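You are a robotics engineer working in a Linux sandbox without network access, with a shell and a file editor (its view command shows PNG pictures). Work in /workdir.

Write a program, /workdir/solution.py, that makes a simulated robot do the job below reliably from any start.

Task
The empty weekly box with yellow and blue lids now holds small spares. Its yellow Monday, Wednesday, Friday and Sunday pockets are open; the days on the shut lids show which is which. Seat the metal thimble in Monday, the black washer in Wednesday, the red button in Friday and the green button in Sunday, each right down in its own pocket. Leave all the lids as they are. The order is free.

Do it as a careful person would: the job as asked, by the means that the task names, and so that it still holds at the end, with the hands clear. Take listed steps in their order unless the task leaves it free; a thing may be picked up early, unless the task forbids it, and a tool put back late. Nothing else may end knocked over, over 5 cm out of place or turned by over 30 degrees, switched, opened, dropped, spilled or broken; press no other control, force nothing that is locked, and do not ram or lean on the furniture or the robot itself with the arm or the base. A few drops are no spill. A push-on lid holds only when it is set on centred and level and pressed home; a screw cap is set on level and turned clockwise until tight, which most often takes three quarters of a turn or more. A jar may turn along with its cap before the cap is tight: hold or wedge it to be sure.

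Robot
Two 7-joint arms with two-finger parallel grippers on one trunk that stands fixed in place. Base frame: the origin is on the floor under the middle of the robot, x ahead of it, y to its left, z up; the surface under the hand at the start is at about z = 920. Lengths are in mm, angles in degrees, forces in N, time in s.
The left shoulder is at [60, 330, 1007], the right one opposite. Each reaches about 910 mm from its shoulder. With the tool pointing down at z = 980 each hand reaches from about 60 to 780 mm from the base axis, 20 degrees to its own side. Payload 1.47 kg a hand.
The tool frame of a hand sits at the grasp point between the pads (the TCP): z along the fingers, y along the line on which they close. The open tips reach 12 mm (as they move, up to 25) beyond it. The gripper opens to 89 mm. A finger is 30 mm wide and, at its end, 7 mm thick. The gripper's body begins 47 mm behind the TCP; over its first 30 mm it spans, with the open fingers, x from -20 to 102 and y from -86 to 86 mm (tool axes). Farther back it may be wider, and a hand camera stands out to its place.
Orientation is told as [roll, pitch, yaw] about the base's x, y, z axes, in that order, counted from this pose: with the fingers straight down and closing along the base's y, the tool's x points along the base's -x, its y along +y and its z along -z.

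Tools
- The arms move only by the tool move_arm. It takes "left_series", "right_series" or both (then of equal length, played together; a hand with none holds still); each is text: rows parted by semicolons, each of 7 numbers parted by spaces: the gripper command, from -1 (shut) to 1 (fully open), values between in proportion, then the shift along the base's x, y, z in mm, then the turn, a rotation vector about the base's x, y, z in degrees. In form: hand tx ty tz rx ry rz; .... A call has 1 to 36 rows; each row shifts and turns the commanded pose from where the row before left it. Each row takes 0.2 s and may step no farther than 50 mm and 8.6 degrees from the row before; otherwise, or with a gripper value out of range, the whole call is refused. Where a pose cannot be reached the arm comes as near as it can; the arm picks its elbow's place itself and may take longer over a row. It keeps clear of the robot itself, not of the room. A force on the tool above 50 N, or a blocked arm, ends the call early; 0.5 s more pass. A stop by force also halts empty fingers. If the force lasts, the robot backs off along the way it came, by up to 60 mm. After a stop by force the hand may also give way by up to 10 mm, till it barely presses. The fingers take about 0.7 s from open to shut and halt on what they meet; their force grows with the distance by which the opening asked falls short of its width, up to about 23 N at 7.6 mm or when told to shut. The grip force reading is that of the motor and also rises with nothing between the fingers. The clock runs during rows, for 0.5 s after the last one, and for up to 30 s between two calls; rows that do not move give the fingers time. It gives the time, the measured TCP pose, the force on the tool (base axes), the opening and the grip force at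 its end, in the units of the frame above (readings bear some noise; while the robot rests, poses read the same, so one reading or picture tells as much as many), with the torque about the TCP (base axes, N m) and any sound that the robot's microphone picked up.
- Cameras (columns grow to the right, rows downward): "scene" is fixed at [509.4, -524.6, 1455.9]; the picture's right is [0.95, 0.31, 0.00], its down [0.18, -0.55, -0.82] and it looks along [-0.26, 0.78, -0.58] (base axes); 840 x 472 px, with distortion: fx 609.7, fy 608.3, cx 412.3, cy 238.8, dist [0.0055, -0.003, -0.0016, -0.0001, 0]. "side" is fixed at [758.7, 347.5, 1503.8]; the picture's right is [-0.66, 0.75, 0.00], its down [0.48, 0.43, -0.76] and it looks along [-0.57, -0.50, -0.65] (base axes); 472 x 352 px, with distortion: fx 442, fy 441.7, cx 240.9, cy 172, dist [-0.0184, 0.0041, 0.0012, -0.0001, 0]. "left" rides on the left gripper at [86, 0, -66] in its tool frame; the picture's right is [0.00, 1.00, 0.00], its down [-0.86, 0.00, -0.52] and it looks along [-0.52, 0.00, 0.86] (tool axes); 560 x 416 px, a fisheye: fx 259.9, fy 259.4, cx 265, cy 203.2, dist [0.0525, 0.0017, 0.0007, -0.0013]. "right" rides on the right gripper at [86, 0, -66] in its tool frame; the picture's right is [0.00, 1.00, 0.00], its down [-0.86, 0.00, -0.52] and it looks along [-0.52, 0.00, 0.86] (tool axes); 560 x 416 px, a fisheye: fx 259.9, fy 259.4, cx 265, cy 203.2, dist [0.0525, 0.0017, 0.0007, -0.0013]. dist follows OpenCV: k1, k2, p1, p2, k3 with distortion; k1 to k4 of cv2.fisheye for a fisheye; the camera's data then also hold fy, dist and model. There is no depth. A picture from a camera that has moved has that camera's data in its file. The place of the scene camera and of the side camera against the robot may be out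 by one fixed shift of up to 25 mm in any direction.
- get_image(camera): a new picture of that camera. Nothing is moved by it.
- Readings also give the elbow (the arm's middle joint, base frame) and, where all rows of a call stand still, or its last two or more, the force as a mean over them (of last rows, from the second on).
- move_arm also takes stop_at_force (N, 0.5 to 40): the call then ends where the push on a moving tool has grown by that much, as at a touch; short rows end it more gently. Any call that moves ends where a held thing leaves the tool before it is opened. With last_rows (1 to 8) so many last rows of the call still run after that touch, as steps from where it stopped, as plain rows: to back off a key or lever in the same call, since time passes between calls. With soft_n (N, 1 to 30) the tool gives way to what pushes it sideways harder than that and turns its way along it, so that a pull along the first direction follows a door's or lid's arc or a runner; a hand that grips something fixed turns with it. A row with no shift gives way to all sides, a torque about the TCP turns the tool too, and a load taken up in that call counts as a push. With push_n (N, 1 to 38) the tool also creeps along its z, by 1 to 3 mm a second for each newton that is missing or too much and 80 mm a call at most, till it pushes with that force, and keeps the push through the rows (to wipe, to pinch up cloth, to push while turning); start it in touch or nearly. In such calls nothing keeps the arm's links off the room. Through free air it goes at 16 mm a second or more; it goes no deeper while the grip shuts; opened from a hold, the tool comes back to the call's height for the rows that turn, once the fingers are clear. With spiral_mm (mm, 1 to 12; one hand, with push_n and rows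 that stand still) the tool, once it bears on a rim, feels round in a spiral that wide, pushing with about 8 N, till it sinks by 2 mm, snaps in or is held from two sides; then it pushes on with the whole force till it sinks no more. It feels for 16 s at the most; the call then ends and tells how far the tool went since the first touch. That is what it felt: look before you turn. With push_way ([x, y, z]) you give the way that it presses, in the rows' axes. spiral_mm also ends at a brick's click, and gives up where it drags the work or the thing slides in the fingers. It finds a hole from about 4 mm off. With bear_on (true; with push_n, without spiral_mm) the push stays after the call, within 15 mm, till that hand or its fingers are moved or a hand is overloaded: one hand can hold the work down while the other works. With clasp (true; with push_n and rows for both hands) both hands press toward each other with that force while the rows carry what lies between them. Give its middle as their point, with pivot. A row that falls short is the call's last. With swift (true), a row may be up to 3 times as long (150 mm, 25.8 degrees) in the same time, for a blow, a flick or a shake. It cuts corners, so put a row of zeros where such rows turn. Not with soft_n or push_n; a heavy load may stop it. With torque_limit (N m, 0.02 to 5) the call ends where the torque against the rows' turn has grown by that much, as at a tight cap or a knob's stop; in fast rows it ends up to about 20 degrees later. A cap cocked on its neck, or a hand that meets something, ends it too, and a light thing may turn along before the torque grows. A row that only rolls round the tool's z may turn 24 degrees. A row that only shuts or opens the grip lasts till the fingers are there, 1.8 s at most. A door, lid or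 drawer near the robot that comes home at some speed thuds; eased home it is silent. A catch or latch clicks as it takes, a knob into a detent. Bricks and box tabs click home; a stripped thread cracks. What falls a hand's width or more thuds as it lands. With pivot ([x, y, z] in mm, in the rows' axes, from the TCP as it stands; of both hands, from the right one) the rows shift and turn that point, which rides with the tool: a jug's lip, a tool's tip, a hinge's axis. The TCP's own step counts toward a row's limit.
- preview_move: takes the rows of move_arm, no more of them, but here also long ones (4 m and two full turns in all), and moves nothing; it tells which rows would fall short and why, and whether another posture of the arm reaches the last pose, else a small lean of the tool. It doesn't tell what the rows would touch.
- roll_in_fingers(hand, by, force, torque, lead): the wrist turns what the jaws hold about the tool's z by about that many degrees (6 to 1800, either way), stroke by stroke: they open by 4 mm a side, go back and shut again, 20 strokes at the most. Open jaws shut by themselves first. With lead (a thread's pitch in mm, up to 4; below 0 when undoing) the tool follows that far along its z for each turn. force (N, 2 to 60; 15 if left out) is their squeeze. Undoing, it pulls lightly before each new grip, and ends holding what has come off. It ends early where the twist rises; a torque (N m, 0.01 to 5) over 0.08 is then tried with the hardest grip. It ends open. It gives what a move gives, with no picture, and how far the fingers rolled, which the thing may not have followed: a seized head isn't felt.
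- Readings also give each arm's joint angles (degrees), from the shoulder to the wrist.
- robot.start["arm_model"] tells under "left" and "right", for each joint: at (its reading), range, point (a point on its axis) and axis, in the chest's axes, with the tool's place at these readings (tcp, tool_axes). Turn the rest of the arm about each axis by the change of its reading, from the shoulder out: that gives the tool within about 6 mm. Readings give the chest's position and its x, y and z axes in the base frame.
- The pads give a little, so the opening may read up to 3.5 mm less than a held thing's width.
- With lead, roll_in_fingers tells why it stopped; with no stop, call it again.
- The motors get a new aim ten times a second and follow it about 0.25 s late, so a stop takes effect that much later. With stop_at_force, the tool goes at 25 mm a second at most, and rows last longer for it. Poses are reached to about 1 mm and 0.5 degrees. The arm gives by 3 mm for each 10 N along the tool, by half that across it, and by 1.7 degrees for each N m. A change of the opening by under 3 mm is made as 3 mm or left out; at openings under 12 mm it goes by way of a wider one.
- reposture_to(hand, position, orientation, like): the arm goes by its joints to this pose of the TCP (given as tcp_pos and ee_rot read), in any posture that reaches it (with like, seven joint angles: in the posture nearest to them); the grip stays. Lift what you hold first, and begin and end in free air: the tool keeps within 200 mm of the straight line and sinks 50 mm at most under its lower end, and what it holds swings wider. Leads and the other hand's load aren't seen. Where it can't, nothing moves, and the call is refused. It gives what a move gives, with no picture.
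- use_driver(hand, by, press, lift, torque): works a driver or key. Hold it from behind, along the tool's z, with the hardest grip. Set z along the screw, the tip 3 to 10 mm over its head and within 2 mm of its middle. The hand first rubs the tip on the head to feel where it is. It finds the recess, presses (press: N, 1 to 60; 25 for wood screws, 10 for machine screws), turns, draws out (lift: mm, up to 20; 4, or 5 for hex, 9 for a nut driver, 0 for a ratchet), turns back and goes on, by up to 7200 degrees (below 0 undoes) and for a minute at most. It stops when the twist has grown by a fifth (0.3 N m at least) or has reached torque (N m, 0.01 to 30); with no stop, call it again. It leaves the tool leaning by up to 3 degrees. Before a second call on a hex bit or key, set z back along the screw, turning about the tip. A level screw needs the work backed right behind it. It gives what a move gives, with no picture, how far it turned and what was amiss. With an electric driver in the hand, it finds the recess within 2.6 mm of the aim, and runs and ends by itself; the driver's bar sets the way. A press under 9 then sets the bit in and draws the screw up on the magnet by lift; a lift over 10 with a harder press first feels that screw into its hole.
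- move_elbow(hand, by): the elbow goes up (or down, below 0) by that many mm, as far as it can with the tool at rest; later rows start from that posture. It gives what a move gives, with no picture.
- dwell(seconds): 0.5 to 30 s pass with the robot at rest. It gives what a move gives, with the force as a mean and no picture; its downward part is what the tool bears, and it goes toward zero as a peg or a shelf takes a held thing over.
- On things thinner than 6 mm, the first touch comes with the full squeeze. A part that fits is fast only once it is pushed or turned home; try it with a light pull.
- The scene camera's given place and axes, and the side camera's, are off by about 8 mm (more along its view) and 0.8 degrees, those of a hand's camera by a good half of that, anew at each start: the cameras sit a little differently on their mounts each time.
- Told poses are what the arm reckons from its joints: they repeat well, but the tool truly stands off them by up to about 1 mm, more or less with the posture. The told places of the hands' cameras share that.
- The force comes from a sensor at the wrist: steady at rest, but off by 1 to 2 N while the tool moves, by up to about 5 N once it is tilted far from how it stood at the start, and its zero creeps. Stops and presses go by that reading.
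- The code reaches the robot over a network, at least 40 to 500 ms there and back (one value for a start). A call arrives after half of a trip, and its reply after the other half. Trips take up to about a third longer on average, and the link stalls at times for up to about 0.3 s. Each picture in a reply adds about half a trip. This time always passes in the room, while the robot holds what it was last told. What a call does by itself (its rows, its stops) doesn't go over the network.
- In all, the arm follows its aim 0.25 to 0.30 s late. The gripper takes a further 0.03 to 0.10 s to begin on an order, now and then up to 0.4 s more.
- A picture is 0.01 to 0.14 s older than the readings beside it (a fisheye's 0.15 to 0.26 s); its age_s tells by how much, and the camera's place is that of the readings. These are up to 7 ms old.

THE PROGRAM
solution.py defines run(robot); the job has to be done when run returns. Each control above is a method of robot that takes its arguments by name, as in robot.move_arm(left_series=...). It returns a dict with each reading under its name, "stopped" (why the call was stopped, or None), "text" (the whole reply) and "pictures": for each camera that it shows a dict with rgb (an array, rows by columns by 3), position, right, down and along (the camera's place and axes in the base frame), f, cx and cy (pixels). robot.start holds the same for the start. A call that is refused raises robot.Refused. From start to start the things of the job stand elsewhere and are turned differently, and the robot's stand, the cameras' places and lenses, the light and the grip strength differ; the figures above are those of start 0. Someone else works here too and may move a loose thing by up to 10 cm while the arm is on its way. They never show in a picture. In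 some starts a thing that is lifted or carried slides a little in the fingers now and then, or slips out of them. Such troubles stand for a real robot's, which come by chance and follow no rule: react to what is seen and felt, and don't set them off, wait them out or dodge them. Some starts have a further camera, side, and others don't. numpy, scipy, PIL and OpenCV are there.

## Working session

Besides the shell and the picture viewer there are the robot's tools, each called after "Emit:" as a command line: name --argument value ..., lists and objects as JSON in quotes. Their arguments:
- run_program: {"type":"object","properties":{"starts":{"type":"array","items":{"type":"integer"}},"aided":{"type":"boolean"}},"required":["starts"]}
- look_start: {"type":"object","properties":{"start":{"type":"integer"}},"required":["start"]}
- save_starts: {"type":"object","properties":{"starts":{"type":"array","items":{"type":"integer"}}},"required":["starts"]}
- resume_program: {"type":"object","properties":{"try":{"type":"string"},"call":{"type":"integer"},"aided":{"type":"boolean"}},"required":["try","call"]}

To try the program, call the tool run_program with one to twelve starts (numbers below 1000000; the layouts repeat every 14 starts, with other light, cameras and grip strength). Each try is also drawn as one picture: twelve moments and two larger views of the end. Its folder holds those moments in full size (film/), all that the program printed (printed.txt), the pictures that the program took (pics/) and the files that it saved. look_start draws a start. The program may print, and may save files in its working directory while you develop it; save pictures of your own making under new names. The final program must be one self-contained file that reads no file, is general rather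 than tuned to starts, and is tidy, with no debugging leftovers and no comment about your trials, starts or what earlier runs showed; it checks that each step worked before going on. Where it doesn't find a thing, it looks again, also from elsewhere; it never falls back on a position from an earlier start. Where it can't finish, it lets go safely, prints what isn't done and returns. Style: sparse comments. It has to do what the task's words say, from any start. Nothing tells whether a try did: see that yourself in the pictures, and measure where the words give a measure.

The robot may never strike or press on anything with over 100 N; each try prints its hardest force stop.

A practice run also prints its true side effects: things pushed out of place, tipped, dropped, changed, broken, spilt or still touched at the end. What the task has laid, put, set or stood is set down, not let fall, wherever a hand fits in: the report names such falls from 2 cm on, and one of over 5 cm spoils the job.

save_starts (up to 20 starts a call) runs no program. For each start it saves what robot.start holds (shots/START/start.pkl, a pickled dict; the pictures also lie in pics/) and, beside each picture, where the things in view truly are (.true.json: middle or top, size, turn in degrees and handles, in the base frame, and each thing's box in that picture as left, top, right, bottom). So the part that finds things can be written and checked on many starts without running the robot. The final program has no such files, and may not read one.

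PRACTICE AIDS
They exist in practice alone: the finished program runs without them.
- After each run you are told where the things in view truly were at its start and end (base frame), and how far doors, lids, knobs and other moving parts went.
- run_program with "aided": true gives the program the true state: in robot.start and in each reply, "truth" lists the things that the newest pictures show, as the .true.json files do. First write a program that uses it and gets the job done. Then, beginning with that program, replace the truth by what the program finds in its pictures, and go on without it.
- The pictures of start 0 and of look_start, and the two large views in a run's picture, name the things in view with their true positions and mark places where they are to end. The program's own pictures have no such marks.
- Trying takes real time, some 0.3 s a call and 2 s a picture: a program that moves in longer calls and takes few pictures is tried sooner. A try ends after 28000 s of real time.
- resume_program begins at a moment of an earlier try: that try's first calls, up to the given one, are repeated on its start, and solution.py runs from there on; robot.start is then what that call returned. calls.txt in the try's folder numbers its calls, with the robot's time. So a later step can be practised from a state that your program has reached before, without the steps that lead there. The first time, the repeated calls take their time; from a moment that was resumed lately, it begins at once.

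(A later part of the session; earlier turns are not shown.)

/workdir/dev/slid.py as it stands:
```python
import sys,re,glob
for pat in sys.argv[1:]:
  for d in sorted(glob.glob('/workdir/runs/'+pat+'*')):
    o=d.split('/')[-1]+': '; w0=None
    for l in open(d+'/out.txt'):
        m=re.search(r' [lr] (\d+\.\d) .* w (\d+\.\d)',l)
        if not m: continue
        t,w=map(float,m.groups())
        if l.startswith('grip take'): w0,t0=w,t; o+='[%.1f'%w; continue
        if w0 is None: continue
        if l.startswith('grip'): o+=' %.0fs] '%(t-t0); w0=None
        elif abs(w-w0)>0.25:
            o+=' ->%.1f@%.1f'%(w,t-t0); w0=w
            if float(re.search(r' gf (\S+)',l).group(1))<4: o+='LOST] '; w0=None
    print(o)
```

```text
truly, at the end (base frame, mm): thimble middle [519.0, 44.0, 932.0], turned 139.0 degrees; monday morning cell top [519.0, 46.0, 922.0], turned -90.0 degrees; tap washer middle [508.0, -17.0, 932.0], turned -99.0 degrees; wednesday morning cell top [519.0, -18.0, 922.0], turned -90.0 degrees; red coat button middle [517.0, -85.0, 924.0], turned -81.0 degrees; friday morning cell top [519.0, -82.0, 922.0], turned -90.0 degrees; green coat button middle [517.0, -146.0, 924.0], turned 10.0 degrees; sunday morning cell top [519.0, -146.0, 922.0], turned -90.0 degrees; bottle cork middle [430.0, -270.0, 937.0], turned -90.0 degrees; sunday morning lid middle [535.0, -146.0, 960.0], turned to 85.0 degrees (shut 0.0, open 85.0); brass pestle middle [622.0, -288.0, 936.0], turned 179.0 degrees; saturday morning lid middle [516.0, -114.0, 939.0], turned to -0.0 degrees (shut 0.0, open 85.0); kitchen scale middle [510.0, 650.0, 929.0], turned -90.0 degrees; sunday evening lid middle [563.0, -146.0, 939.0], turned to -0.0 degrees (shut 0.0, open 85.0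); chilled lamb cube middle [651.0, 400.0, 937.0], turned 180.0 degrees; friday morning lid middle [535.0, -82.0, 960.0], turned to 85.0 degrees (shut 0.0, open 85.0)
truly, parts that move: monday morning lid turns from 0 (shut) to 85 (open) degrees: 85 at the start, 85 to 85 on the way, 85 at the end; sunday morning lid turns from 0 (shut) to 85 (open) degrees: 85 at the start, 85 to 85 on the way, 85 at the end; saturday morning lid turns from 0 (shut) to 85 (open) degrees: -0 at the start, -0 to -0 on the way, -0 at the end; friday morning lid turns from 0 (shut) to 85 (open) degrees: 85 at the start, 85 to 85 on the way, 85 at the end; tuesday morning lid turns from 0 (shut) to 85 (open) degrees: -0 at the start, -0 to -0 on the way, -0 at the end; wednesday morning lid turns from 0 (shut) to 85 (open) degrees: 85 at the start, 85 to 85 on the way, 85 at the end; monday evening lid turns from 0 (shut) to 85 (open) degrees: -0 at the start, -0 to -0 on the way, -0 at the end; tuesday evening lid turns from 0 (shut) to 85 (open) degrees: -0 at the start, -0 to -0 on the way, -0 at the end
black washer: it slipped out of the fingers
black washer: it was not found
green button: the grip did not sit right
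black washer: it was not found
Not done: the black washer is not seated in Wednesday.

start 4908: the program ran to its end; ended at 176 s after 115 calls; force stops 0; side effects: none; picture: runs/015_start4908/film.png
truly, at the start (base frame, mm): thimble middle [380.0, 230.0, 930.0], turned -4.0 degrees; monday morning cell top [469.0, 96.0, 922.0], turned -90.0 degrees; tap washer middle [330.0, -44.0, 922.0], turned -168.0 degrees; wednesday morning cell top [469.0, 32.0, 922.0], turned -90.0 degrees; red coat button middle [335.0, 48.0, 922.0], turned 39.0 degrees; friday morning cell top [469.0, -32.0, 922.0], turned -90.0 degrees; green coat button middle [415.0, -105.0, 922.0], turned -117.0 degrees; sunday morning cell top [469.0, -96.0, 922.0], turned -90.0 degrees; sunday morning lid middle [485.0, -96.0, 960.0], turned to 85.0 degrees (shut 0.0, open 85.0); friday morning lid middle [485.0, -32.0, 960.0], turned to 85.0 degrees (shut 0.0, open 85.0); saturday morning lid middle [466.0, -64.0, 939.0], turned to -0.0 degrees (shut 0.0, open 85.0); bottle cork middle [380.0, -220.0, 937.0], turned -90.0 degrees; thursday morning lid middle [467.0, 0.0, 939.0], turned to -0.0 degrees (shut 0.0, open 85.0); sunday evening lid middle [513.0, -96.0, 939.0], turned to -0.0 degrees (shut 0.0, open 85.0); wednesday morning lid middle [485.0, 32.0, 960.0], turned to 85.0 degrees (shut 0.0, open 85.0); saturday evening lid middle [513.0, -64.0, 939.0], turned to -0.0 degrees (shut 0.0, open 85.0)
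truly, at the end (base frame, mm): thimble middle [467.0, 97.0, 932.0], turned -10.0 degrees; monday morning cell top [469.0, 96.0, 922.0], turned -90.0 degrees; tap washer middle [468.0, 32.0, 924.0], turned -171.0 degrees; wednesday morning cell top [469.0, 32.0, 922.0], turned -90.0 degrees; red coat button middle [468.0, -32.0, 924.0], turned 40.0 degrees; friday morning cell top [469.0, -32.0, 922.0], turned -90.0 degrees; green coat button middle [468.0, -96.0, 924.0], turned -118.0 degrees; sunday morning cell top [469.0, -96.0, 922.0], turned -90.0 degrees; bottle cork middle [380.0, -220.0, 937.0], turned -90.0 degrees; chilled lamb cube middle [601.0, 450.0, 937.0], turned 180.0 degrees; brass pestle middle [572.0, -238.0, 936.0], turned 179.0 degrees; sour cherry middle [612.0, -451.0, 934.0], turned 139.0 degrees; sunday morning lid middle [485.0, -96.0, 960.0], turned to 85.0 degrees (shut 0.0, open 85.0); monday morning lid middle [485.0, 96.0, 960.0], turned to 85.0 degrees (shut 0.0, open 85.0); walnut middle [612.0, 281.0, 939.0], turned -144.0 degrees; walnut middle [598.0, 238.0, 939.0], turned -72.0 degrees
truly, parts that move: sunday morning lid turns from 0 (shut) to 85 (open) degrees: 85 at the start, 85 to 85 on the way, 85 at the end; friday morning lid turns from 0 (shut) to 85 (open) degrees: 85 at the start, 85 to 85 on the way, 85 at the end; saturday morning lid turns from 0 (shut) to 85 (open) degrees: -0 at the start, -0 to -0 on the way, -0 at the end; thursday morning lid turns from 0 (shut) to 85 (open) degrees: -0 at the start, -0 to -0 on the way, -0 at the end; sunday evening lid turns from 0 (shut) to 85 (open) degrees: -0 at the start, -0 to -0 on the way, -0 at the end; wednesday morning lid turns from 0 (shut) to 85 (open) degrees: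 85 at the start, 85 to 85 on the way, 85 at the end; saturday evening lid turns from 0 (shut) to 85 (open) degrees: -0 at the start, -0 to -0 on the way, -0 at the end; monday morning lid turns from 0 (shut) to 85 (open) degrees: 85 at the start, 85 to 85 on the way, 85 at the end
All four things are seated.

start 5009: the program ran to its end; ended at 181 s after 131 calls; force stops 0; side effects: none; picture: runs/015_start5009/film.png
truly, at the start (base frame, mm): thimble middle [359.0, 105.0, 930.0], turned 103.0 degrees; monday morning cell top [469.0, 96.0, 922.0], turned -90.0 degrees; tap washer middle [419.0, -126.0, 922.0], turned 124.0 degrees; wednesday morning cell top [469.0, 32.0, 922.0], turned -90.0 degrees; red coat button middle [347.0, 39.0, 922.0], turned -165.0 degrees; friday morning cell top [469.0, -32.0, 922.0], turned -90.0 degrees; green coat button middle [464.0, -194.0, 922.0], turned 119.0 degrees; sunday morning cell top [469.0, -96.0, 922.0], turned -90.0 degrees; monday morning lid middle [485.0, 96.0, 960.0], turned to 85.0 degrees (shut 0.0, open 85.0); tuesday morning lid middle [467.0, 64.0, 939.0], turned to -0.0 degrees (shut 0.0, open 85.0); wednesday morning lid middle [485.0, 32.0, 960.0], turned to 85.0 degrees (shut 0.0, open 85.0); monday evening lid middle [514.0, 96.0, 939.0], turned to -0.0 degrees (shut 0.0, open 85.0); tuesday evening lid middle [514.0, 64.0, 939.0], turned to -0.0 degrees (shut 0.0, open 85.0); thursday morning lid middle [467.0, 0.0, 939.0], turned to -0.0 degrees (shut 0.0, open 85.0); wednesday evening lid middle [514.0, 32.0, 939.0], turned to -0.0 degrees (shut 0.0, open 85.0); friday morning lid middle [485.0, -32.0, 960.0], turned to 85.0 degrees (shut 0.0, open 85.0)
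truly, at the end (base frame, mm): thimble middle [469.0, 97.0, 932.0], turned 93.0 degrees; monday morning cell top [469.0, 96.0, 922.0], turned -90.0 degrees; tap washer middle [468.0, 32.0, 924.0], turned 123.0 degrees; wednesday morning cell top [469.0, 32.0, 922.0], turned -90.0 degrees; red coat button middle [468.0, -32.0, 924.0], turned -170.0 degrees; friday morning cell top [469.0, -32.0, 922.0], turned -90.0 degrees; green coat button middle [469.0, -94.0, 924.0], turned 108.0 degrees; sunday morning cell top [469.0, -96.0, 922.0], turned -90.0 degrees; bottle cork middle [380.0, -220.0, 937.0], turned -90.0 degrees; chilled lamb cube middle [601.0, 450.0, 937.0], turned 180.0 degrees; brass pestle middle [572.0, -238.0, 936.0], turned 179.0 degrees; sour cherry middle [612.0, -451.0, 934.0], turned 139.0 degrees; monday morning lid middle [485.0, 96.0, 960.0], turned to 85.0 degrees (shut 0.0, open 85.0); sunday morning lid middle [485.0, -96.0, 960.0], turned to 85.0 degrees (shut 0.0, open 85.0); walnut middle [612.0, 281.0, 939.0], turned -144.0 degrees; walnut middle [598.0, 238.0, 939.0], turned -72.0 degrees
truly, parts that move: monday morning lid turns from 0 (shut) to 85 (open) degrees: 85 at the start, 85 to 85 on the way, 85 at the end; tuesday morning lid turns from 0 (shut) to 85 (open) degrees: -0 at the start, -0 to -0 on the way, -0 at the end; wednesday morning lid turns from 0 (shut) to 85 (open) degrees: 85 at the start, 85 to 85 on the way, 85 at the end; monday evening lid turns from 0 (shut) to 85 (open) degrees: -0 at the start, -0 to -0 on the way, -0 at the end; tuesday evening lid turns from 0 (shut) to 85 (open) degrees: -0 at the start, -0 to -0 on the way, -0 at the end; thursday morning lid turns from 0 (shut) to 85 (open) degrees: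 -0 at the start, -0 to -0 on the way, -0 at the end; wednesday evening lid turns from 0 (shut) to 85 (open) degrees: -0 at the start, -0 to -0 on the way, -0 at the end; friday morning lid turns from 0 (shut) to 85 (open) degrees: 85 at the start, 85 to 85 on the way, 85 at the end
red button: it is no longer where it was seen
All four things are seated.

start 5110: the program ran to its end; ended at 153 s after 116 calls; force stops 0; side effects: none; picture: runs/015_start5110/film.png
truly, at the start (base frame, mm): thimble middle [462.0, 157.0, 930.0], turned 177.0 degrees; monday morning cell top [469.0, 96.0, 922.0], turned -90.0 degrees; tap washer middle [376.0, -70.0, 922.0], turned -59.0 degrees; wednesday morning cell top [469.0, 32.0, 922.0], turned -90.0 degrees; red coat button middle [371.0, 14.0, 922.0], turned -44.0 degrees; friday morning cell top [469.0, -32.0, 922.0], turned -90.0 degrees; green coat button middle [358.0, -125.0, 922.0], turned -71.0 degrees; sunday morning cell top [469.0, -96.0, 922.0], turned -90.0 degrees; bottle cork middle [380.0, -220.0, 937.0], turned -90.0 degrees; monday morning lid middle [485.0, 96.0, 960.0], turned to 85.0 degrees (shut 0.0, open 85.0); sunday morning lid middle [485.0, -96.0, 960.0], turned to 85.0 degrees (shut 0.0, open 85.0); tuesday morning lid middle [467.0, 64.0, 939.0], turned to -0.0 degrees (shut 0.0, open 85.0); saturday morning lid middle [466.0, -64.0, 939.0], turned to -0.0 degrees (shut 0.0, open 85.0); friday morning lid middle [485.0, -32.0, 960.0], turned to 85.0 degrees (shut 0.0, open 85.0); wednesday morning lid middle [485.0, 32.0, 960.0], turned to 85.0 degrees (shut 0.0, open 85.0); monday evening lid middle [514.0, 96.0, 939.0], turned to -0.0 degrees (shut 0.0, open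 85.0)
truly, at the end (base frame, mm): thimble middle [466.0, 99.0, 932.0], turned 164.0 degrees; monday morning cell top [469.0, 96.0, 922.0], turned -90.0 degrees; tap washer middle [469.0, 32.0, 924.0], turned -63.0 degrees; wednesday morning cell top [469.0, 32.0, 922.0], turned -90.0 degrees; red coat button middle [468.0, -31.0, 924.0], turned -45.0 degrees; friday morning cell top [469.0, -32.0, 922.0], turned -90.0 degrees; green coat button middle [470.0, -96.0, 924.0], turned -69.0 degrees; sunday morning cell top [469.0, -96.0, 922.0], turned -90.0 degrees; bottle cork middle [380.0, -220.0, 937.0], turned -90.0 degrees; kitchen scale tare button middle [374.0, 645.0, 939.0], slid to -0.0 (shut 0.0, open 2.0); brass pestle middle [572.0, -238.0, 936.0], turned 179.0 degrees; chilled lamb cube middle [601.0, 450.0, 937.0], turned 180.0 degrees; sour cherry middle [612.0, -451.0, 934.0], turned 139.0 degrees; sunday morning lid middle [485.0, -96.0, 960.0], turned to 85.0 degrees (shut 0.0, open 85.0); monday morning lid middle [485.0, 96.0, 960.0], turned to 85.0 degrees (shut 0.0, open 85.0); walnut middle [612.0, 281.0, 939.0], turned -144.0 degrees
truly, parts that move: monday morning lid turns from 0 (shut) to 85 (open) degrees: 85 at the start, 85 to 85 on the way, 85 at the end; sunday morning lid turns from 0 (shut) to 85 (open) degrees: 85 at the start, 85 to 85 on the way, 85 at the end; tuesday morning lid turns from 0 (shut) to 85 (open) degrees: -0 at the start, -0 to -0 on the way, -0 at the end; saturday morning lid turns from 0 (shut) to 85 (open) degrees: -0 at the start, -0 to -0 on the way, -0 at the end; friday morning lid turns from 0 (shut) to 85 (open) degrees: 85 at the start, 85 to 85 on the way, 85 at the end; wednesday morning lid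 turns from 0 (shut) to 85 (open) degrees: 85 at the start, 85 to 85 on the way, 85 at the end; monday evening lid turns from 0 (shut) to 85 (open) degrees: -0 at the start, -0 to -0 on the way, -0 at the end; tuesday evening lid turns from 0 (shut) to 85 (open) degrees: -0 at the start, -0 to -0 on the way, -0 at the end
All four things are seated.

start 5211: the program ran to its end; ended at 173 s after 129 calls; force stops 0; side effects: none; picture: runs/015_start5211/film.png
truly, at the start (base frame, mm): thimble middle [395.0, 44.0, 930.0], turned -156.0 degrees; monday morning cell top [519.0, 46.0, 922.0], turned -90.0 degrees; tap washer middle [363.0, -104.0, 922.0], turned -62.0 degrees; wednesday morning cell top [519.0, -18.0, 922.0], turned -90.0 degrees; red coat button middle [397.0, -19.0, 922.0], turned 17.0 degrees; friday morning cell top [519.0, -82.0, 922.0], turned -90.0 degrees; green coat button middle [369.0, -230.0, 922.0], turned 37.0 degrees; sunday morning cell top [519.0, -146.0, 922.0], turned -90.0 degrees; bottle cork middle [430.0, -270.0, 937.0], turned -90.0 degrees; monday morning lid middle [535.0, 46.0, 960.0], turned to 85.0 degrees (shut 0.0, open 85.0); sunday morning lid middle [535.0, -146.0, 960.0], turned to 85.0 degrees (shut 0.0, open 85.0); tuesday morning lid middle [517.0, 14.0, 939.0], turned to -0.0 degrees (shut 0.0, open 85.0); wednesday morning lid middle [535.0, -18.0, 960.0], turned to 85.0 degrees (shut 0.0, open 85.0); saturday morning lid middle [516.0, -114.0, 939.0], turned to -0.0 degrees (shut 0.0, open 85.0); friday morning lid middle [535.0, -82.0, 960.0], turned to 85.0 degrees (shut 0.0, open 85.0); monday evening lid middle [564.0, 46.0, 939.0], turned to -0.0 degrees (shut 0.0, open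 85.0)
truly, at the end (base frame, mm): thimble middle [514.0, 44.0, 932.0], turned -152.0 degrees; monday morning cell top [519.0, 46.0, 922.0], turned -90.0 degrees; tap washer middle [518.0, -18.0, 924.0], turned -63.0 degrees; wednesday morning cell top [519.0, -18.0, 922.0], turned -90.0 degrees; red coat button middle [518.0, -80.0, 924.0], turned 18.0 degrees; friday morning cell top [519.0, -82.0, 922.0], turned -90.0 degrees; green coat button middle [519.0, -144.0, 924.0], turned 81.0 degrees; sunday morning cell top [519.0, -146.0, 922.0], turned -90.0 degrees; bottle cork middle [430.0, -270.0, 937.0], turned -90.0 degrees; kitchen scale tare button middle [424.0, 595.0, 939.0], slid to -0.0 (shut 0.0, open 2.0); sunday morning lid middle [535.0, -146.0, 960.0], turned to 85.0 degrees (shut 0.0, open 85.0); brass pestle middle [622.0, -288.0, 936.0], turned 179.0 degrees; saturday morning lid middle [516.0, -114.0, 939.0], turned to -0.0 degrees (shut 0.0, open 85.0); kitchen scale middle [510.0, 650.0, 929.0], turned -90.0 degrees; chilled lamb cube middle [651.0, 400.0, 937.0], turned 180.0 degrees; sunday evening lid middle [563.0, -146.0, 939.0], turned to -0.0 degrees (shut 0.0, open 85.0)
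truly, parts that move: monday morning lid turns from 0 (shut) to 85 (open) degrees: 85 at the start, 85 to 85 on the way, 85 at the end; sunday morning lid turns from 0 (shut) to 85 (open) degrees: 85 at the start, 85 to 85 on the way, 85 at the end; tuesday morning lid turns from 0 (shut) to 85 (open) degrees: -0 at the start, -0 to -0 on the way, -0 at the end; wednesday morning lid turns from 0 (shut) to 85 (open) degrees: 85 at the start, 85 to 85 on the way, 85 at the end; saturday morning lid turns from 0 (shut) to 85 (open) degrees: -0 at the start, -0 to -0 on the way, -0 at the end; friday morning lid turns from 0 (shut) to 85 (open) degrees: 85 at the start, 85 to 85 on the way, 85 at the end; monday evening lid turns from 0 (shut) to 85 (open) degrees: -0 at the start, -0 to -0 on the way, -0 at the end; tuesday evening lid turns from 0 (shut) to 85 (open) degrees: -0 at the start, -0 to -0 on the way, -0 at the end
green button: it is no longer where it was seen
All four things are seated.

start 5312: the program ran to its end; ended at 316 s after 252 calls; force stops 0; side effects: none; picture: runs/015_start5312/film.png
truly, at the start (base frame, mm): thimble middle [380.0, 189.0, 930.0], turned -86.0 degrees; monday morning cell top [519.0, 96.0, 922.0], turned -90.0 degrees; tap washer middle [466.0, 23.0, 922.0], turned 58.0 degrees; wednesday morning cell top [519.0, 32.0, 922.0], turned -90.0 degrees; red coat button middle [452.0, 104.0, 922.0], turned -28.0 degrees; friday morning cell top [519.0, -32.0, 922.0], turned -90.0 degrees; green coat button middle [409.0, -146.0, 922.0], turned 136.0 degrees; sunday morning cell top [519.0, -96.0, 922.0], turned -90.0 degrees; bottle cork middle [430.0, -220.0, 937.0], turned -90.0 degrees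; sunday morning lid middle [535.0, -96.0, 960.0], turned to 85.0 degrees (shut 0.0, open 85.0); saturday morning lid middle [516.0, -64.0, 939.0], turned to -0.0 degrees (shut 0.0, open 85.0); friday morning lid middle [535.0, -32.0, 960.0], turned to 85.0 degrees (shut 0.0, open 85.0); thursday morning lid middle [517.0, 0.0, 939.0], turned to -0.0 degrees (shut 0.0, open 85.0); sunday evening lid middle [563.0, -96.0, 939.0], turned to -0.0 degrees (shut 0.0, open 85.0); saturday evening lid middle [563.0, -64.0, 939.0], turned to -0.0 degrees (shut 0.0, open 85.0); monday morning lid middle [535.0, 96.0, 960.0], turned to 85.0 degrees (shut 0.0, open 85.0)
truly, at the end (base frame, mm): thimble middle [482.0, 102.0, 928.0], turned -85.0 degrees; monday morning cell top [519.0, 96.0, 922.0], turned -90.0 degrees; tap washer middle [519.0, 32.0, 924.0], turned 62.0 degrees; wednesday morning cell top [519.0, 32.0, 922.0], turned -90.0 degrees; red coat button middle [520.0, -30.0, 924.0], turned -25.0 degrees; friday morning cell top [519.0, -32.0, 922.0], turned -90.0 degrees; green coat button middle [516.0, -96.0, 924.0], turned 133.0 degrees; sunday morning cell top [519.0, -96.0, 922.0], turned -90.0 degrees; bottle cork middle [430.0, -220.0, 937.0], turned -90.0 degrees; kitchen scale tare button middle [424.0, 645.0, 939.0], slid to -0.0 (shut 0.0, open 2.0); brass pestle middle [622.0, -238.0, 936.0], turned 179.0 degrees; sunday morning lid middle [535.0, -96.0, 960.0], turned to 85.0 degrees (shut 0.0, open 85.0); monday morning lid middle [535.0, 96.0, 960.0], turned to 85.0 degrees (shut 0.0, open 85.0); chilled lamb cube middle [651.0, 450.0, 937.0], turned 180.0 degrees; sour cherry middle [662.0, -451.0, 934.0], turned 139.0 degrees; walnut middle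 [662.0, 281.0, 939.0], turned -144.0 degrees
truly, parts that move: sunday morning lid turns from 0 (shut) to 85 (open) degrees: 85 at the start, 85 to 85 on the way, 85 at the end; saturday morning lid turns from 0 (shut) to 85 (open) degrees: -0 at the start, -0 to -0 on the way, -0 at the end; friday morning lid turns from 0 (shut) to 85 (open) degrees: 85 at the start, 85 to 85 on the way, 85 at the end; thursday morning lid turns from 0 (shut) to 85 (open) degrees: -0 at the start, -0 to -0 on the way, -0 at the end; sunday evening lid turns from 0 (shut) to 85 (open) degrees: -0 at the start, -0 to -0 on the way, -0 at the end; saturday evening lid turns from 0 (shut) to 85 (open) degrees: -0 at the start, -0 to -0 on the way, -0 at the end; monday morning lid turns from 0 (shut) to 85 (open) degrees: 85 at the start, 85 to 85 on the way, 85 at the end; tuesday morning lid turns from 0 (shut) to 85 (open) degrees: -0 at the start, -0 to -0 on the way, -0 at the end
thimble: it slipped out of the fingers
thimble: it was not found
red button: the right hand was stopped on its way
red button: it slipped out of the fingers
green button: it slipped out of the fingers
thimble: it was not found
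Not done: the thimble is not seated in Monday.
```

```bash
cd /workdir/dev && python3 marg.py 015; python3 slid.py 015; echo; grep -n "" ../runs/015_start4807/out.txt | sed -n '45,125p' | cut -c1-190
```

```text
015_start4201: | cal4 z-0.4 (t0.6 w16.4 g19 r22.6) (t1.0 w21.7 g10 [5.5 1.3] r22.9) (t0.7 w24.5 g17 None r22.3) (t1.2 w24.5 g17 [7. 2.2] r22.7) 
015_start4302: | cal4 z-0.2 ? <<it is no longer where it was seen>> (t-0.1 w16.6 g18 r21.2) | cal4 z-0.1 _(t0.9 w22.0 g11 [ 4.5 -0.2] r22.4) (t1.1 w24.5 g17 None r22.2) (t1.0 w24.5 g18 [4.8 0.8] r23.2) 
015_start4403: | cal4 z-0.9 (t0.4 w16.3 g18 r22.1) (t0.4 w22.1 g8 [5.3 0.5] r22.0) (t0.4 w24.3 g17 [ 5.8 -0. ] STOP:carry  <<it slipped out of the fingers>>  NOTIN)  NOTIN) (t0.4 w24.3 g18 [ 6.3 -0.2] r22.2) | cal4 z0.4 _(t0.2 w24.3 g17 [ 6. -0.] r21.8) 
015_start4504: | cal4 z0.3 (t0.2 w16.3 g18 r22.1) (t0.1 w22.1 g9 [6.2 0.3] r21.9) (t0.4 w24.3 g18 None r21.1) | cal4 z0.3 (t0.0 w24.3 g19 [5.3 0. ] r21.6) 
015_start4605: | cal4 z1.9 (t0.2 w16.3 g18 r22.0) | cal4 z0.1 (t0.6 w21.6 g9 [5.5 0.5] r21.9) _(t0.6 w24.8 g17 [5.8 0.3] r22.4) (t0.8 w24.3 g18 [5.5 0. ] r22.8) 
015_start4706: | cal4 z-2.4 (t-0.3 w16.4 g18 r21.1) | cal4 z-0.2 (t0.0 w22.0 g10 [5.2 0.5] r21.8) ? <<it is no longer where it was seen>> (t-0.5 w24.5 g18 [5.5 0.7] r20.8)  HIGH(t-0.2 w24.5 g18 [5.5 0.5] r21.6) 
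015_start4807: | cal4 z0.3 (t0.5 w16.5 g18 r22.5) (t0.4 w21.5 g11 [ 6. -0.7] STOP:carry  <<it slipped out of the fingers>>  NOTIN)  NOTIN) ???| cal4 z0.3 ? STOP:park | cal4 z0.4 ? STOP:hand_over_to | cal4 z0.4  STOP:sightings ?? <<it was not found>> (t0.5 w24.4 g18 None r22.4) ?(t0.2 w23.2 g26 <<the grip did not sit right>>  STOP:back_off  NOTIN)  NOTIN) ?(t0.3 w24.4 g18 None r21.9)  NOTIN)  NOTIN) ?? STOP:sightings ??| cal4 z0.4 ??? <<it was not found>> 
015_start4908: | cal4 z0.4 (t1.1 w16.3 g17 r22.3) (t0.9 w21.7 g9 [6.7 1. ] r22.2) (t0.9 w24.3 g18 None r22.1) (t1.0 w24.3 g18 [5.7 1.7] r22.9) 
015_start5009: | cal4 z0.4 (t0.3 w16.4 g18 r21.6) (t0.1 w22.0 g10 [5.8 0.8] r21.7) ? <<it is no longer where it was seen>> (t0.1 w24.4 g18 [6. 0.7] r21.6) | cal4 z0.1  HIGH(t-0.3 w24.4 g18 [5. 0.8] r21.4) 
015_start5110: | cal4 z0.0 (t0.5 w16.4 g19 r21.9) (t0.5 w22.0 g9 [ 6. -0.] r22.1) (t0.5 w24.4 g18 [5.5 0.3] r21.9) (t0.5 w24.8 g17 [5.3 0.3] r22.6) 
015_start5211: | cal4 z1.5 (t0.2 w16.4 g17 r21.8) _(t0.3 w21.6 g10 [ 5.7 -0.7] r21.7) | cal4 z0.2 (t0.0 w24.8 g17 None r21.8) ? <<it is no longer where it was seen>> (t0.3 w24.4 g17 [ 5.8 -0.8] r22.1) 
015_start5312: | cal4 z0.2 (t0.2 w16.6 g6 <<it slipped out of the fingers>>  NOTIN)  NOTIN) ????| cal4 z0.1 ???? <<it was not found>> (t0.0 w22.0 g7 [ 5.5 -0.3] r21.0)  STOP:move  <<the right hand was stopped on its way>> (t-0.1 w24.5 g4 STOP:carry  <<it slipped out of the fingers>>  NOTIN)  NOTIN) (t-0.1 w24.5 g4 None r21.9) (t-0.1 w24.5 g3 STOP:carry  <<it slipped out of the fingers>>  NOTIN)  NOTIN) (t0.0 w24.5 g4 [ 6.8 -1. ] r21.6) | cal4 z0.0  NOTIN)  NOTIN) ????| cal4 z0.0 ??| cal4 z-0.1 ?| cal4 z0.0 | cal4 z0.1 ? <<it was not found>> 
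015_start4201: [16.4 15s] [21.7 14s] [24.5 15s] [24.5 11s] 
015_start4302: [16.6 10s] [22.0 10s] [24.5 12s] [24.5 14s] 
015_start4403: [16.3 12s] [22.1 13s] [24.3 ->22.4@4.6LOST] [24.3 10s] [24.3 14s] 
015_start4504: [16.3 14s] [22.1 17s] [24.3 18s] [24.3 13s] 
015_start4605: [16.3 12s] [21.6 10s] [24.8 11s] [24.3 11s] 
015_start4706: [16.4 11s] [22.0 12s] [24.5 11s] [24.5 12s] 
015_start4807: [16.5 13s] [21.5 ->17.1@6.1LOST] [24.4 11s] [23.2 ->24.4@1.0 2s] [24.4 16s] 
015_start4908: [16.3 15s] [21.7 18s] [24.3 14s] [24.3 13s] 
015_start5009: [16.4 13s] [22.0 12s] [24.4 13s] [24.4 14s] 
015_start5110: [16.4 14s] [22.0 14s] [24.4 12s] [24.8 12s] 
015_start5211: [16.4 12s] [21.6 12s] [24.8 12s] [24.4 10s] 
015_start5312: [16.6 6s] [22.0 9s] [24.5 ->22.0@0.9LOST] [24.5 9s] [24.5 ->22.3@3.7LOST] [24.5 8s] 

45:lower take l 25.4 [565.4 129.7 944.6] err [0.1 0.5 8.3] yaw None F [ 0.2 -0.2  0.1] w 37.7 gf 0.0 STOP stopped in row 9 (left hand): the force on the tool changed by as much
46:    calibrate (4, (array([ 0.4, -1.2,  8.6,  0.3, -0.2, -0.2]), array([540.9, -51. , 920.5,  -0.1])))
47:move take l 26.6 [565.2 129.5 952.9] err [-0.2 -0.2 -0.1] yaw 0.2 F [0.1 0.  0.2] w 37.7 gf 0.1 
48:grip take l 28.0 [565.3 129.6 952.9] err [ 0.   0.  -0.1] yaw None F [ 0.   0.2 -0.3] w 16.5 gf 17.9 
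49:carry fetch l 29.0 [566.3 128.4 966.2] err [ 1.  -0.6 -0.1] yaw 0.2 F [ 0.3 -0.2 -0.1] w 16.5 gf 17.9 
50:carry fetch l 31.1 [455.8 128.8 965.8] err [-0.1  0.2 -0.5] yaw 0.2 F [0.2 0.1 0.1] w 16.5 gf 17.6 
51:carry fetch l 32.9 [455.7  43.9 966.8] err [-0.5 -0.5  0.5] yaw 0.2 F [-0.2  0.1  0. ] w 16.5 gf 18.3 
52:  PIC 8 seat/put_in
53:    still_there True
54:carry put_in l 34.1 [456.4  44.6 982.7] err [0.2 0.2 0.4] yaw 0.2 F [-0.1 -0.1 -0.3] w 16.5 gf 17.5 
55:carry put_in l 35.5 [513.7  44.5 982.2] err [ 0.5 -0.1 -0.1] yaw 0.2 F [-0.2  0.4  0. ] w 16.5 gf 18.3 
56:  PIC 9 seat/put_in
57:    fit_box [540.6 -51.4 920.5  -0.1]
58:move settle l 37.4 [513.   44.4 972.2] err [ 0.3 -0.2  0.1] yaw -0.1 F [-0.1  0.2  0. ] w 16.5 gf 17.9 
59:lower put_in l 39.4 [513.   44.3 967.5] err [ 0.1 -0.2  0.4] yaw None F [ 0.  -0.1  0. ] w 16.5 gf 17.4 
60:grip put_in l 40.6 [512.9  44.2 967.5] err [-0.  -0.2  0.2] yaw None F [-0.2  0.1 -0.1] w 22.3 gf 0.0 
61:move put_in l 42.1 [ 507.4   44.5 1023. ] err [-0.5  0.2  0.6] yaw None F [ 0.1 -0.3 -0.2] w 22.3 gf 0.0 
62:is_seated seat l 43.3 [ 555.9   44.6 1020. ] err [ 0.2  0.  -0.5] yaw -0.1 F [-0.1 -0.1 -0.1] w 88.7 gf 0.1 
63:  PIC 10 is_seated/look
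64:    fit_box [540.5 -50.5 920.5  -0. ]
65:    find_box [540.5 -50.5 920.5  -0. ]
66:    in_pocket ('thimble', np.True_)
67:sightings hover_over l 44.9 [ 480.1    9.3 1100.6] err [-0.5 -0.3  0.1] yaw -0.0 F [ 0.2 -0.1  0.1] w 88.7 gf 0.1 
68:  PIC 11 sightings/look
69:    fit_box [541.1 -50.3 920.5  -0.3]
70:    find_box [541.1 -50.3 920.5  -0.3]
71:    find_thing ('black washer', (array([470.6, -78.4, 920.5]), 0.99, None))
72:hover_over fetch l 46.6 [ 471.   -78.5 1019.8] err [ 0.4 -0.1 -0.7] yaw -0.3 F [-0.3  0.2 -0.3] w 38.0 gf 0.0 
73:  PIC 12 hover_over/look
74:    fit_box [541.2 -50.7 920.5  -0.1]
75:    find_box [541.2 -50.7 920.5  -0.1]
76:    find_thing ('black washer', (array([470.6, -78.9, 920.5]), 0.99, None))
77:    grips [[-0.07086918419639066, 6.0], [14.92913081580361, 6.0], [-15.07086918419639, 6.0], [-0.07086918419639066, 9.0]]
78:move approach l 47.9 [ 464.2  -78.5 1020.1] err [-0.4  0.4 -0.4] yaw -0.1 F [-0.3 -0.1  0.1] w 38.0 gf 0.1 
79:move approach l 50.5 [464.7 -78.9 975.5] err [ 0.1 -0.  -0. ] yaw -0.1 F [0.1 0.  0. ] w 38.0 gf 0.1 
80:  PIC 13 fetch/approach
81:    find_thing ('black washer', (array([470.4, -79.1, 920.5]), 0.99, None))
82:    find_thing ('black washer', (array([470.7, -78.4, 920.5]), 0.99, None))
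83:    find_thing ('red button', (array([408.9,  31.4, 920.5]), 0.97, None))
84:    find_thing ('green button', None)
85:    find_thing ('black washer', (array([470.7, -78.9, 920.5]), 0.99, None))
86:    find_thing ('red button', (array([408.7,  31.4, 920.5]), 0.97, None))
87:    find_thing ('green button', None)
88:    way_is_clear True
89:move take l 52.7 [463.7 -78.8 950.7] err [-0.7  0.3  0.1] yaw -0.1 F [0.  0.  0.3] w 38.0 gf 0.1 
90:lower take l 55.4 [463.8 -78.7 944.5] err [-0.2  0.3  7.9] yaw None F [-0.5  0.3  0.8] w 38.0 gf 0.1 STOP stopped in row 10 (left hand): the force on the tool changed by as muc
91:    calibrate (4, (array([ 0.4, -1.2,  8.6,  0.3, -0.2, -0.1]), array([540.9, -51. , 920.4,  -0.1])))
92:move take l 56.5 [463.8 -78.9 945.9] err [ 0.  -0.2  0.3] yaw -0.1 F [-0.2 -0.1  0. ] w 38.0 gf 0.0 
93:grip take l 58.2 [463.8 -78.9 945.9] err [ 0.  -0.1  0.2] yaw None F [-0.1 -0.1 -0.1] w 21.5 gf 11.1 
94:carry fetch l 59.2 [464.9 -79.1 952.4] err [ 0.5  0.  -0.5] yaw -0.1 F [-0.2  0.2  0.1] w 21.5 gf 10.8 
95:carry fetch l 60.3 [455.9 -78.9 952.2] err [-0.3  0.2 -0.7] yaw -0.1 F [-0.2 -0.1  0. ] w 21.5 gf 10.6 
96:carry fetch l 61.9 [456.  -18.7 953.3] err [-0.2 -0.1  0.4] yaw -0.1 F [ 0.4 -0.2 -0.1] w 21.5 gf 10.7 
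97:  PIC 14 seat/put_in
98:    still_there True
99:    held_offset [ 6.  -0.7]
100:carry put_in l 63.1 [456.7 -17.5 968.9] err [ 0.5  0.4 -0. ] yaw -0.1 F [-0.2 -0.1 -0.4] w 21.5 gf 11.0 
101:carry put_in l 64.3 [513.6 -18.1 969.1] err [ 0.4 -0.2  0.2] yaw -0.1 F [ 0.  -0.1 -0.1] w 17.1 gf 0.1 STOP stopped in row 4 (left hand): the held thing left the tool; the comman
102:SETBACK <run_path>.Setback: it slipped out of the fingers
103:grip back_off l 65.8 [513.4 -17.9 969. ] err [-0.2  0.2 -0.1] yaw None F [-0.4 -0.1 -0.2] w 38.0 gf 0.0 
104:rise back_off l 67.2 [ 513.5  -18.2 1020. ] err [ 0.  -0.2  0. ] yaw None F [-0.2 -0.1  0. ] w 38.0 gf 0.1 
105:is_seated seat l 68.4 [ 556.7  -18.7 1019.9] err [ 0.5  0.  -0.5] yaw -0.1 F [-0.3  0.1  0.1] w 88.7 gf 0.0 
106:  PIC 15 is_seated/look
107:    fit_box [540.9 -51.1 920.4   0. ]
108:    find_box [540.9 -51.1 920.4   0. ]
109:    in_pocket ('black washer', np.False_)
110:is_seated seat l 69.6 [ 535.1  -19.5 1020.8] err [-0.8 -0.4  0.4] yaw 0.0 F [-0.1  0.  -0.2] w 88.7 gf 0.0 
111:  PIC 16 is_seated/look
112:    fit_box [540.8 -51.1 920.4  -0.1]
113:    find_box [540.8 -51.1 920.4  -0.1]
114:    in_pocket ('black washer', np.False_)
115:sightings hover_over l 71.2 [ 480.9    8.7 1100.5] err [ 0.  -0.2  0.1] yaw -0.1 F [-0.3  0.1 -0.3] w 88.7 gf 0.0 
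116:  PIC 17 sightings/look
117:    fit_box [540.6 -49.9 920.4  -0.3]
118:    find_box [540.6 -49.9 920.4  -0.3]
119:    find_thing ('black washer', None)
120:sightings hover_over l 72.9 [ 370.1   -9.5 1100.1] err [-0.7 -0.4 -0.3] yaw -0.3 F [-0.3 -0.1 -0.2] w 88.7 gf 0.1 
121:  PIC 18 sightings/look
122:    fit_box [541.4 -50.7 920.4  -0.6]
123:    find_box [541.4 -50.7 920.4  -0.6]
124:    find_thing ('black washer', None)
125:sightings hover_over l 75.2 [ 414.6  191.2 1099.8] err [ 0.7  0.6 -0.6] yaw -0.6 F [-0.4 -0.3  0. ] w 88.7 gf 0.0 
```

```bash
cd /workdir/dev && grep -n "" ../runs/015_start5312/out.txt | sed -n '20,75p' | cut -c1-190; grep -n -B8 -A3 "SETBACK.*\(stopped\|slipped\)" ../runs/015_start5312/out.txt | sed -n '14,80p' | cut -c1-190
```

```text
20:    find_box [540.1   1.2 914.8  -0.2]
21:    calibrate (4, (array([-1.3,  0.2, -4.5,  0.5,  0.2,  0.1]), array([539.9,  -1. , 920.2,  -0.1])))
22:sightings hover_over l 14.7 [ 480.1   59.8 1099.8] err [ 0.1  0.7 -0.4] yaw -0.1 F [ 0.1  0.1 -0.1] w 88.9 gf 0.0 
23:  PIC 5 sightings/look
24:    fit_box [540.5  -1.  920.2  -0.2]
25:    find_box [540.5  -1.  920.2  -0.2]
26:    find_thing ('thimble', (array([380.2, 188.8, 920.2]), 0.91, None))
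27:hover_over fetch l 16.8 [ 380.1  188.7 1020. ] err [-0.1 -0.1 -0.2] yaw -0.2 F [0.1 0.  0. ] w 38.2 gf 0.0 
28:  PIC 6 hover_over/look
29:    fit_box [540.8  -2.7 920.2   0.1]
30:    find_box [540.8  -2.7 920.2   0.1]
31:    find_thing ('thimble', (array([380.7, 188.3, 920.2]), 0.77, None))
32:    grips [[0.052862557950424126, 6.0], [15.052862557950425, 6.0], [-14.947137442049575, 6.0], [30.052862557950423, 6.0]]
33:move approach l 18.1 [ 374.7  188.2 1020.2] err [-0.  -0.1 -0. ] yaw 0.1 F [ 0.1 -0.1  0. ] w 38.2 gf 0.1 
34:move approach l 20.7 [374.9 188.3 975.4] err [ 0.2 -0.   0.2] yaw 0.1 F [ 0.1 -0.1  0. ] w 38.2 gf 0.1 
35:  PIC 7 fetch/approach
36:    find_thing ('thimble', (array([379.2, 187.1, 920.2]), 0.82, None))
37:    find_thing ('black washer', (array([466. ,  21.8, 920.2]), 0.99, None))
38:    find_thing ('red button', (array([452.2, 102.8, 920.2]), 0.98, None))
39:    find_thing ('green button', None)
40:    find_thing ('black washer', (array([465.5,  21.8, 920.2]), 1.0, None))
41:    find_thing ('red button', (array([451.7, 102.5, 920.2]), 0.97, None))
42:    find_thing ('green button', None)
43:    way_is_clear True
44:move take l 23.0 [372.5 187.3 949.9] err [-0.7  0.2 -0.4] yaw 0.1 F [ 0.1 -0.1  0.1] w 38.2 gf 0.0 
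45:lower take l 25.3 [372.9 187.3 944.3] err [0.  0.1 8. ] yaw None F [0.  0.  0.6] w 38.2 gf 0.1 STOP stopped in row 9 (left hand): the force on the tool changed by as much
46:    calibrate (4, (array([-1.3,  0.2, -4.5,  0.5,  0.2,  0.1]), array([539.9,  -1. , 920.2,  -0.1])))
47:move take l 26.5 [372.8 187.3 953.2] err [-0.1  0.   0.5] yaw 0.1 F [ 0.2 -0.1 -0.2] w 38.2 gf 0.1 
48:grip take l 27.7 [372.7 187.3 953.1] err [-0.2  0.   0.1] yaw None F [ 0.2 -0.1 -0.1] w 16.6 gf 5.7 
49:carry fetch l 28.7 [373.5 187.1 965.8] err [ 0.3  0.  -0.2] yaw 0.1 F [ 0.3 -0.1  0.1] w 16.6 gf 5.8 
50:carry fetch l 30.5 [455.5 187.6 965.7] err [-0.1  0.5 -0.3] yaw 0.1 F [ 0.1 -0.1  0. ] w 16.6 gf 6.4 
51:carry fetch l 32.4 [456.1  92.2 965.4] err [ 0.4 -1.1 -0.6] yaw 0.1 F [ 0.1  0.2 -0.1] w 16.6 gf 0.4 
52:SETBACK <run_path>.Setback: it slipped out of the fingers
53:grip back_off l 33.8 [455.7  93.1 965.5] err [-0.2  0.4 -0.2] yaw None F [0.1 0.1 0. ] w 38.2 gf 0.1 
54:rise back_off l 35.2 [ 455.6   93.2 1020.5] err [-0.2  0.3  0.5] yaw None F [ 0.4  0.  -0.2] w 38.2 gf 0.0 
55:is_seated seat l 36.7 [ 556.3   93.1 1020. ] err [ 0.6 -0.3 -0.2] yaw 0.1 F [0.3 0.  0.2] w 88.9 gf 0.0 
56:  PIC 8 is_seated/look
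57:    fit_box [540.   -1.5 920.3   0. ]
58:    find_box [540.   -1.5 920.3   0. ]
59:    in_pocket ('thimble', np.False_)
60:is_seated seat l 37.9 [ 534.3   94.5 1019.8] err [-0.6 -0.  -0.5] yaw 0.0 F [0.2 0.  0. ] w 88.9 gf 0.1 
61:  PIC 9 is_seated/look
62:    fit_box [539.6  -1.  920.4  -0.1]
63:    find_box [539.6  -1.  920.4  -0.1]
64:    in_pocket ('thimble', np.False_)
65:sightings hover_over l 39.4 [ 479.5   59.4 1101. ] err [-0.3  0.3  0.6] yaw -0.1 F [ 0.2  0.1 -0.1] w 88.9 gf 0.1 
66:  PIC 10 sightings/look
67:    fit_box [540.2  -1.4 920.4  -0.2]
68:    find_box [540.2  -1.4 920.4  -0.2]
69:    find_thing ('thimble', None)
70:sightings hover_over l 41.1 [ 369.8   39.5 1100.1] err [-0.5  0.3 -0.3] yaw -0.2 F [0.3 0.  0.1] w 88.9 gf 0.1 
71:  PIC 11 sightings/look
72:    fit_box [540.5  -1.4 920.4  -0.3]
73:    find_box [540.5  -1.4 920.4  -0.3]
74:    find_thing ('thimble', None)
75:sightings hover_over l 43.5 [ 411.9  239.  1100.6] err [ 0.2 -0.2  0.2] yaw -0.3 F [0.1 0.1 0.1] w 88.9 gf 0.0 
185-    find_thing ('black washer', None)
186-    find_thing ('red button', (array([451.6, 104.5, 920. ]), 0.85, None))
187-    find_thing ('green button', None)
188-    find_thing ('black washer', None)
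189-    find_thing ('red button', (array([451.8, 103.2, 920. ]), 0.84, None))
190-    find_thing ('green button', None)
191-    way_is_clear True
192-move take r 102.8 [446.3 103.7 961.9] err [ 1.   0.3 11.8] yaw -0.2 F [-0.1  0.2  0.1] w 38.2 gf 0.1 STOP stopped in row 6 (right hand): the force on the tool changed by as muc
193:SETBACK <run_path>.Setback: the right hand was stopped on its way
194-rise back_off r 104.2 [ 445.3  103.2 1020.7] err [-1.  -0.5  0.7] yaw None F [-0.3  0.1  0.2] w 38.2 gf 0.1 
195-sightings hover_over r 106.2 [ 479.5  -62.3 1100. ] err [-0.1 -0.7 -0. ] yaw -0.2 F [-0.2  0.2  0. ] w 88.6 gf 0.0 
196-  PIC 31 sightings/look
--
215-    find_thing ('green button', None)
216-    way_is_clear True
217-move take r 114.5 [446.4 103.5 949.3] err [ 0.4 -0.1 -0.8] yaw -0.2 F [-0.1  0.1  0.2] w 38.2 gf 0.0 
218-lower take r 116.7 [446.7 104.  944. ] err [0.5 0.5 7.9] yaw None F [-0.2  0.   0.7] w 38.2 gf 0.3 STOP stopped in row 8 (right hand): the force on the tool changed by as muc
219-    calibrate (4, (array([-2.6, -1.9,  2.7,  0.2, -0.3, -0.4]), array([540.1,  -1.6, 919.8,  -0.2])))
220-move take r 117.9 [446.5 103.6 944.9] err [-0.2 -0.4 -0.1] yaw -0.2 F [-0.2  0.3  0.2] w 38.2 gf 0.1 
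221-grip take r 123.7 [446.4 104.  945.9] err [-0.2  0.2  0.9] yaw None F [0.1 0.8 2.6] w 24.5 gf 3.9 
222-carry fetch r 124.6 [445.2 103.3 951.2] err [-0.8 -0.3 -1.1] yaw -0.2 F [-0.2  0.2 -0.1] w 22.0 gf 0.2 STOP stopped in row 2 (right hand): the held thing left the tool; the comma
223:SETBACK <run_path>.Setback: it slipped out of the fingers
224-grip back_off r 125.8 [445.2 103.2 951.2] err [ 0.  -0.1  0. ] yaw None F [-0.2  0.1  0. ] w 38.2 gf 0.0 
225-rise back_off r 127.3 [ 444.9  103.4 1020.3] err [-0.3  0.2  0.3] yaw None F [-0.1  0.1  0.2] w 38.2 gf 0.0 
226-is_seated seat r 129.1 [ 554.   -34.1 1020.1] err [-0.2 -0.9  0.2] yaw -0.2 F [-0.2  0.2  0.2] w 88.9 gf 0.1 
--
303-move take r 171.6 [ 403.2 -147.6  950.2] err [ 0.1 -0.2  0.2] yaw -0.2 F [-0.1  0.1  0.1] w 38.5 gf 0.0 
304-lower take r 174.1 [ 403.  -147.5  944. ] err [-0.2 -0.   8. ] yaw None F [-0.1  0.2  0.5] w 38.5 gf 0.1 STOP stopped in row 9 (right hand): the force on the tool changed by as muc
305-    calibrate (4, (array([-2.6, -1.9,  2.7,  0.2, -0.3, -0.4]), array([540.1,  -1.6, 919.8,  -0.2])))
306-move take r 175.2 [ 403.1 -147.6  945. ] err [ 0.1 -0.1 -0. ] yaw -0.2 F [-0.2  0.2 -0.1] w 38.5 gf 0.0 
307-grip take r 181.0 [ 402.9 -147.6  945.3] err [-0.2 -0.   0.3] yaw None F [-0.1  0.2  1. ] w 24.5 gf 3.4 
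308-carry fetch r 182.1 [ 403.6 -147.5  952. ] err [ 0.5 -0.1 -0.3] yaw -0.2 F [-0.2  0.1  0. ] w 24.5 gf 3.8 
309-carry fetch r 183.5 [ 455.6 -147.9  952.3] err [ 0.1 -0.3 -0. ] yaw -0.2 F [-0.3  0.3  0.1] w 24.5 gf 3.8 
310-carry fetch r 184.7 [456.2 -96.6 952.4] err [0.5 0.1 0.1] yaw -0.2 F [-0.1  0.2  0.1] w 22.3 gf 0.1 STOP stopped in row 4 (right hand): the held thing left the tool; the comma
311:SETBACK <run_path>.Setback: it slipped out of the fingers
312-grip back_off r 185.9 [456.  -96.7 952.3] err [-0.2 -0.1 -0.1] yaw None F [-0.1  0.1  0.1] w 38.5 gf 0.0 
313-rise back_off r 187.4 [ 455.9  -96.2 1020.5] err [-0.2  0.5  0.5] yaw None F [-0.2  0.2 -0.1] w 38.5 gf 0.0 
314-is_seated seat r 188.8 [ 555.4  -97.  1019.9] err [-0.3  0.1 -0. ] yaw -0.2 F [-0.4  0.5  0.5] w 88.9 gf 0.0 
```

```bash
cd /workdir/runs/015_start5312; ls; head -c 1500 printed.txt; echo; sed -n '18,32p' calls.txt | cut -c1-330; grep -n "grip take\|grip put_in\|grip back" out.txt | cut -c1-170; grep -n -B1 "grip take" out.txt | cut -c1-60
```

```text
calls.txt
film
film.png
out.txt
pics
printed.txt
solution.py
views.pkl
thimble: it slipped out of the fingers
thimble: it was not found
red button: the right hand was stopped on its way
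red button: it slipped out of the fingers
green button: it slipped out of the fingers
thimble: it was not found
Not done: the thimble is not seated in Monday.

18 20.8 s get_image
19 23.0 s move_arm
20 25.3 s move_arm
21 26.5 s move_arm
22 27.7 s move_arm
23 28.7 s move_arm
24 30.5 s move_arm
25 32.4 s move_arm
26 33.8 s move_arm
27 35.2 s move_arm
28 36.7 s move_arm
29 36.7 s get_image
30 37.9 s move_arm
31 37.9 s get_image
32 39.4 s move_arm
48:grip take l 27.7 [372.7 187.3 953.1] err [-0.2  0.   0.1] yaw None F [ 0.2 -0.1 -0.1] w 16.6 gf 5.7 
53:grip back_off l 33.8 [455.7  93.1 965.5] err [-0.2  0.4 -0.2] yaw None F [0.1 0.1 0. ] w 38.2 gf 0.1 
150:grip take r 81.0 [459.5  21.7 945.3] err [-0.2  0.1  0.1] yaw None F [-0.1  0.1  0. ] w 22.0 gf 7.2 
163:grip put_in r 90.0 [512.   31.2 966.1] err [-0.   0.1 -0.2] yaw None F [-0.1  0.1  0.3] w 28.1 gf 0.0 
221:grip take r 123.7 [446.4 104.  945.9] err [-0.2  0.2  0.9] yaw None F [0.1 0.8 2.6] w 24.5 gf 3.9 
224:grip back_off r 125.8 [445.2 103.2 951.2] err [ 0.  -0.1  0. ] yaw None F [-0.2  0.1  0. ] w 38.2 gf 0.0 
262:grip take r 149.8 [444.4 101.  945.2] err [ 0.1 -0.1  0.2] yaw None F [-0.2  0.3  0.4] w 24.5 gf 4.1 
274:grip put_in r 159.2 [512. -33. 967.] err [0.1 0.1 0.3] yaw None F [-0.3  0.1  0. ] w 29.9 gf 0.0 
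307:grip take r 181.0 [ 402.9 -147.6  945.3] err [-0.2 -0.   0.3] yaw None F [-0.1  0.2  1. ] w 24.5 gf 3.4 
312:grip back_off r 185.9 [456.  -96.7 952.3] err [-0.2 -0.1 -0.1] yaw None F [-0.1  0.1  0.1] w 38.5 gf 0.0 
350:grip take r 209.1 [ 455.6 -112.1  945.1] err [ 0.1  0.1 -0. ] yaw None F [-0.3 -0.1 -0.1] w 24.5 gf 3.5 
362:grip put_in r 217.4 [510.9 -95.8 966.6] err [ 0.1 -0.4  0. ] yaw None F [-0.3  0.1 -0.1] w 29.9 gf 0.0 
47-move take l 26.5 [372.8 187.3 953.2] err [-0.1  0.   0.5]
48:grip take l 27.7 [372.7 187.3 953.1] err [-0.2  0.   0.1]
--
149-move take r 79.7 [459.5  21.7 945.3] err [-0.4  0.2  0.1
150:grip take r 81.0 [459.5  21.7 945.3] err [-0.2  0.1  0.1
--
220-move take r 117.9 [446.5 103.6 944.9] err [-0.2 -0.4 -0.
221:grip take r 123.7 [446.4 104.  945.9] err [-0.2  0.2  0.
--
261-move take r 143.9 [444.4 101.  945. ] err [ 0.3 -0.2 -0.
262:grip take r 149.8 [444.4 101.  945.2] err [ 0.1 -0.1  0.
--
306-move take r 175.2 [ 403.1 -147.6  945. ] err [ 0.1 -0.1 
307:grip take r 181.0 [ 402.9 -147.6  945.3] err [-0.2 -0.  
--
349-move take r 203.3 [ 455.6 -112.1  945.1] err [ 0.2  0.1 
350:grip take r 209.1 [ 455.6 -112.1  945.1] err [ 0.1  0.1 
```

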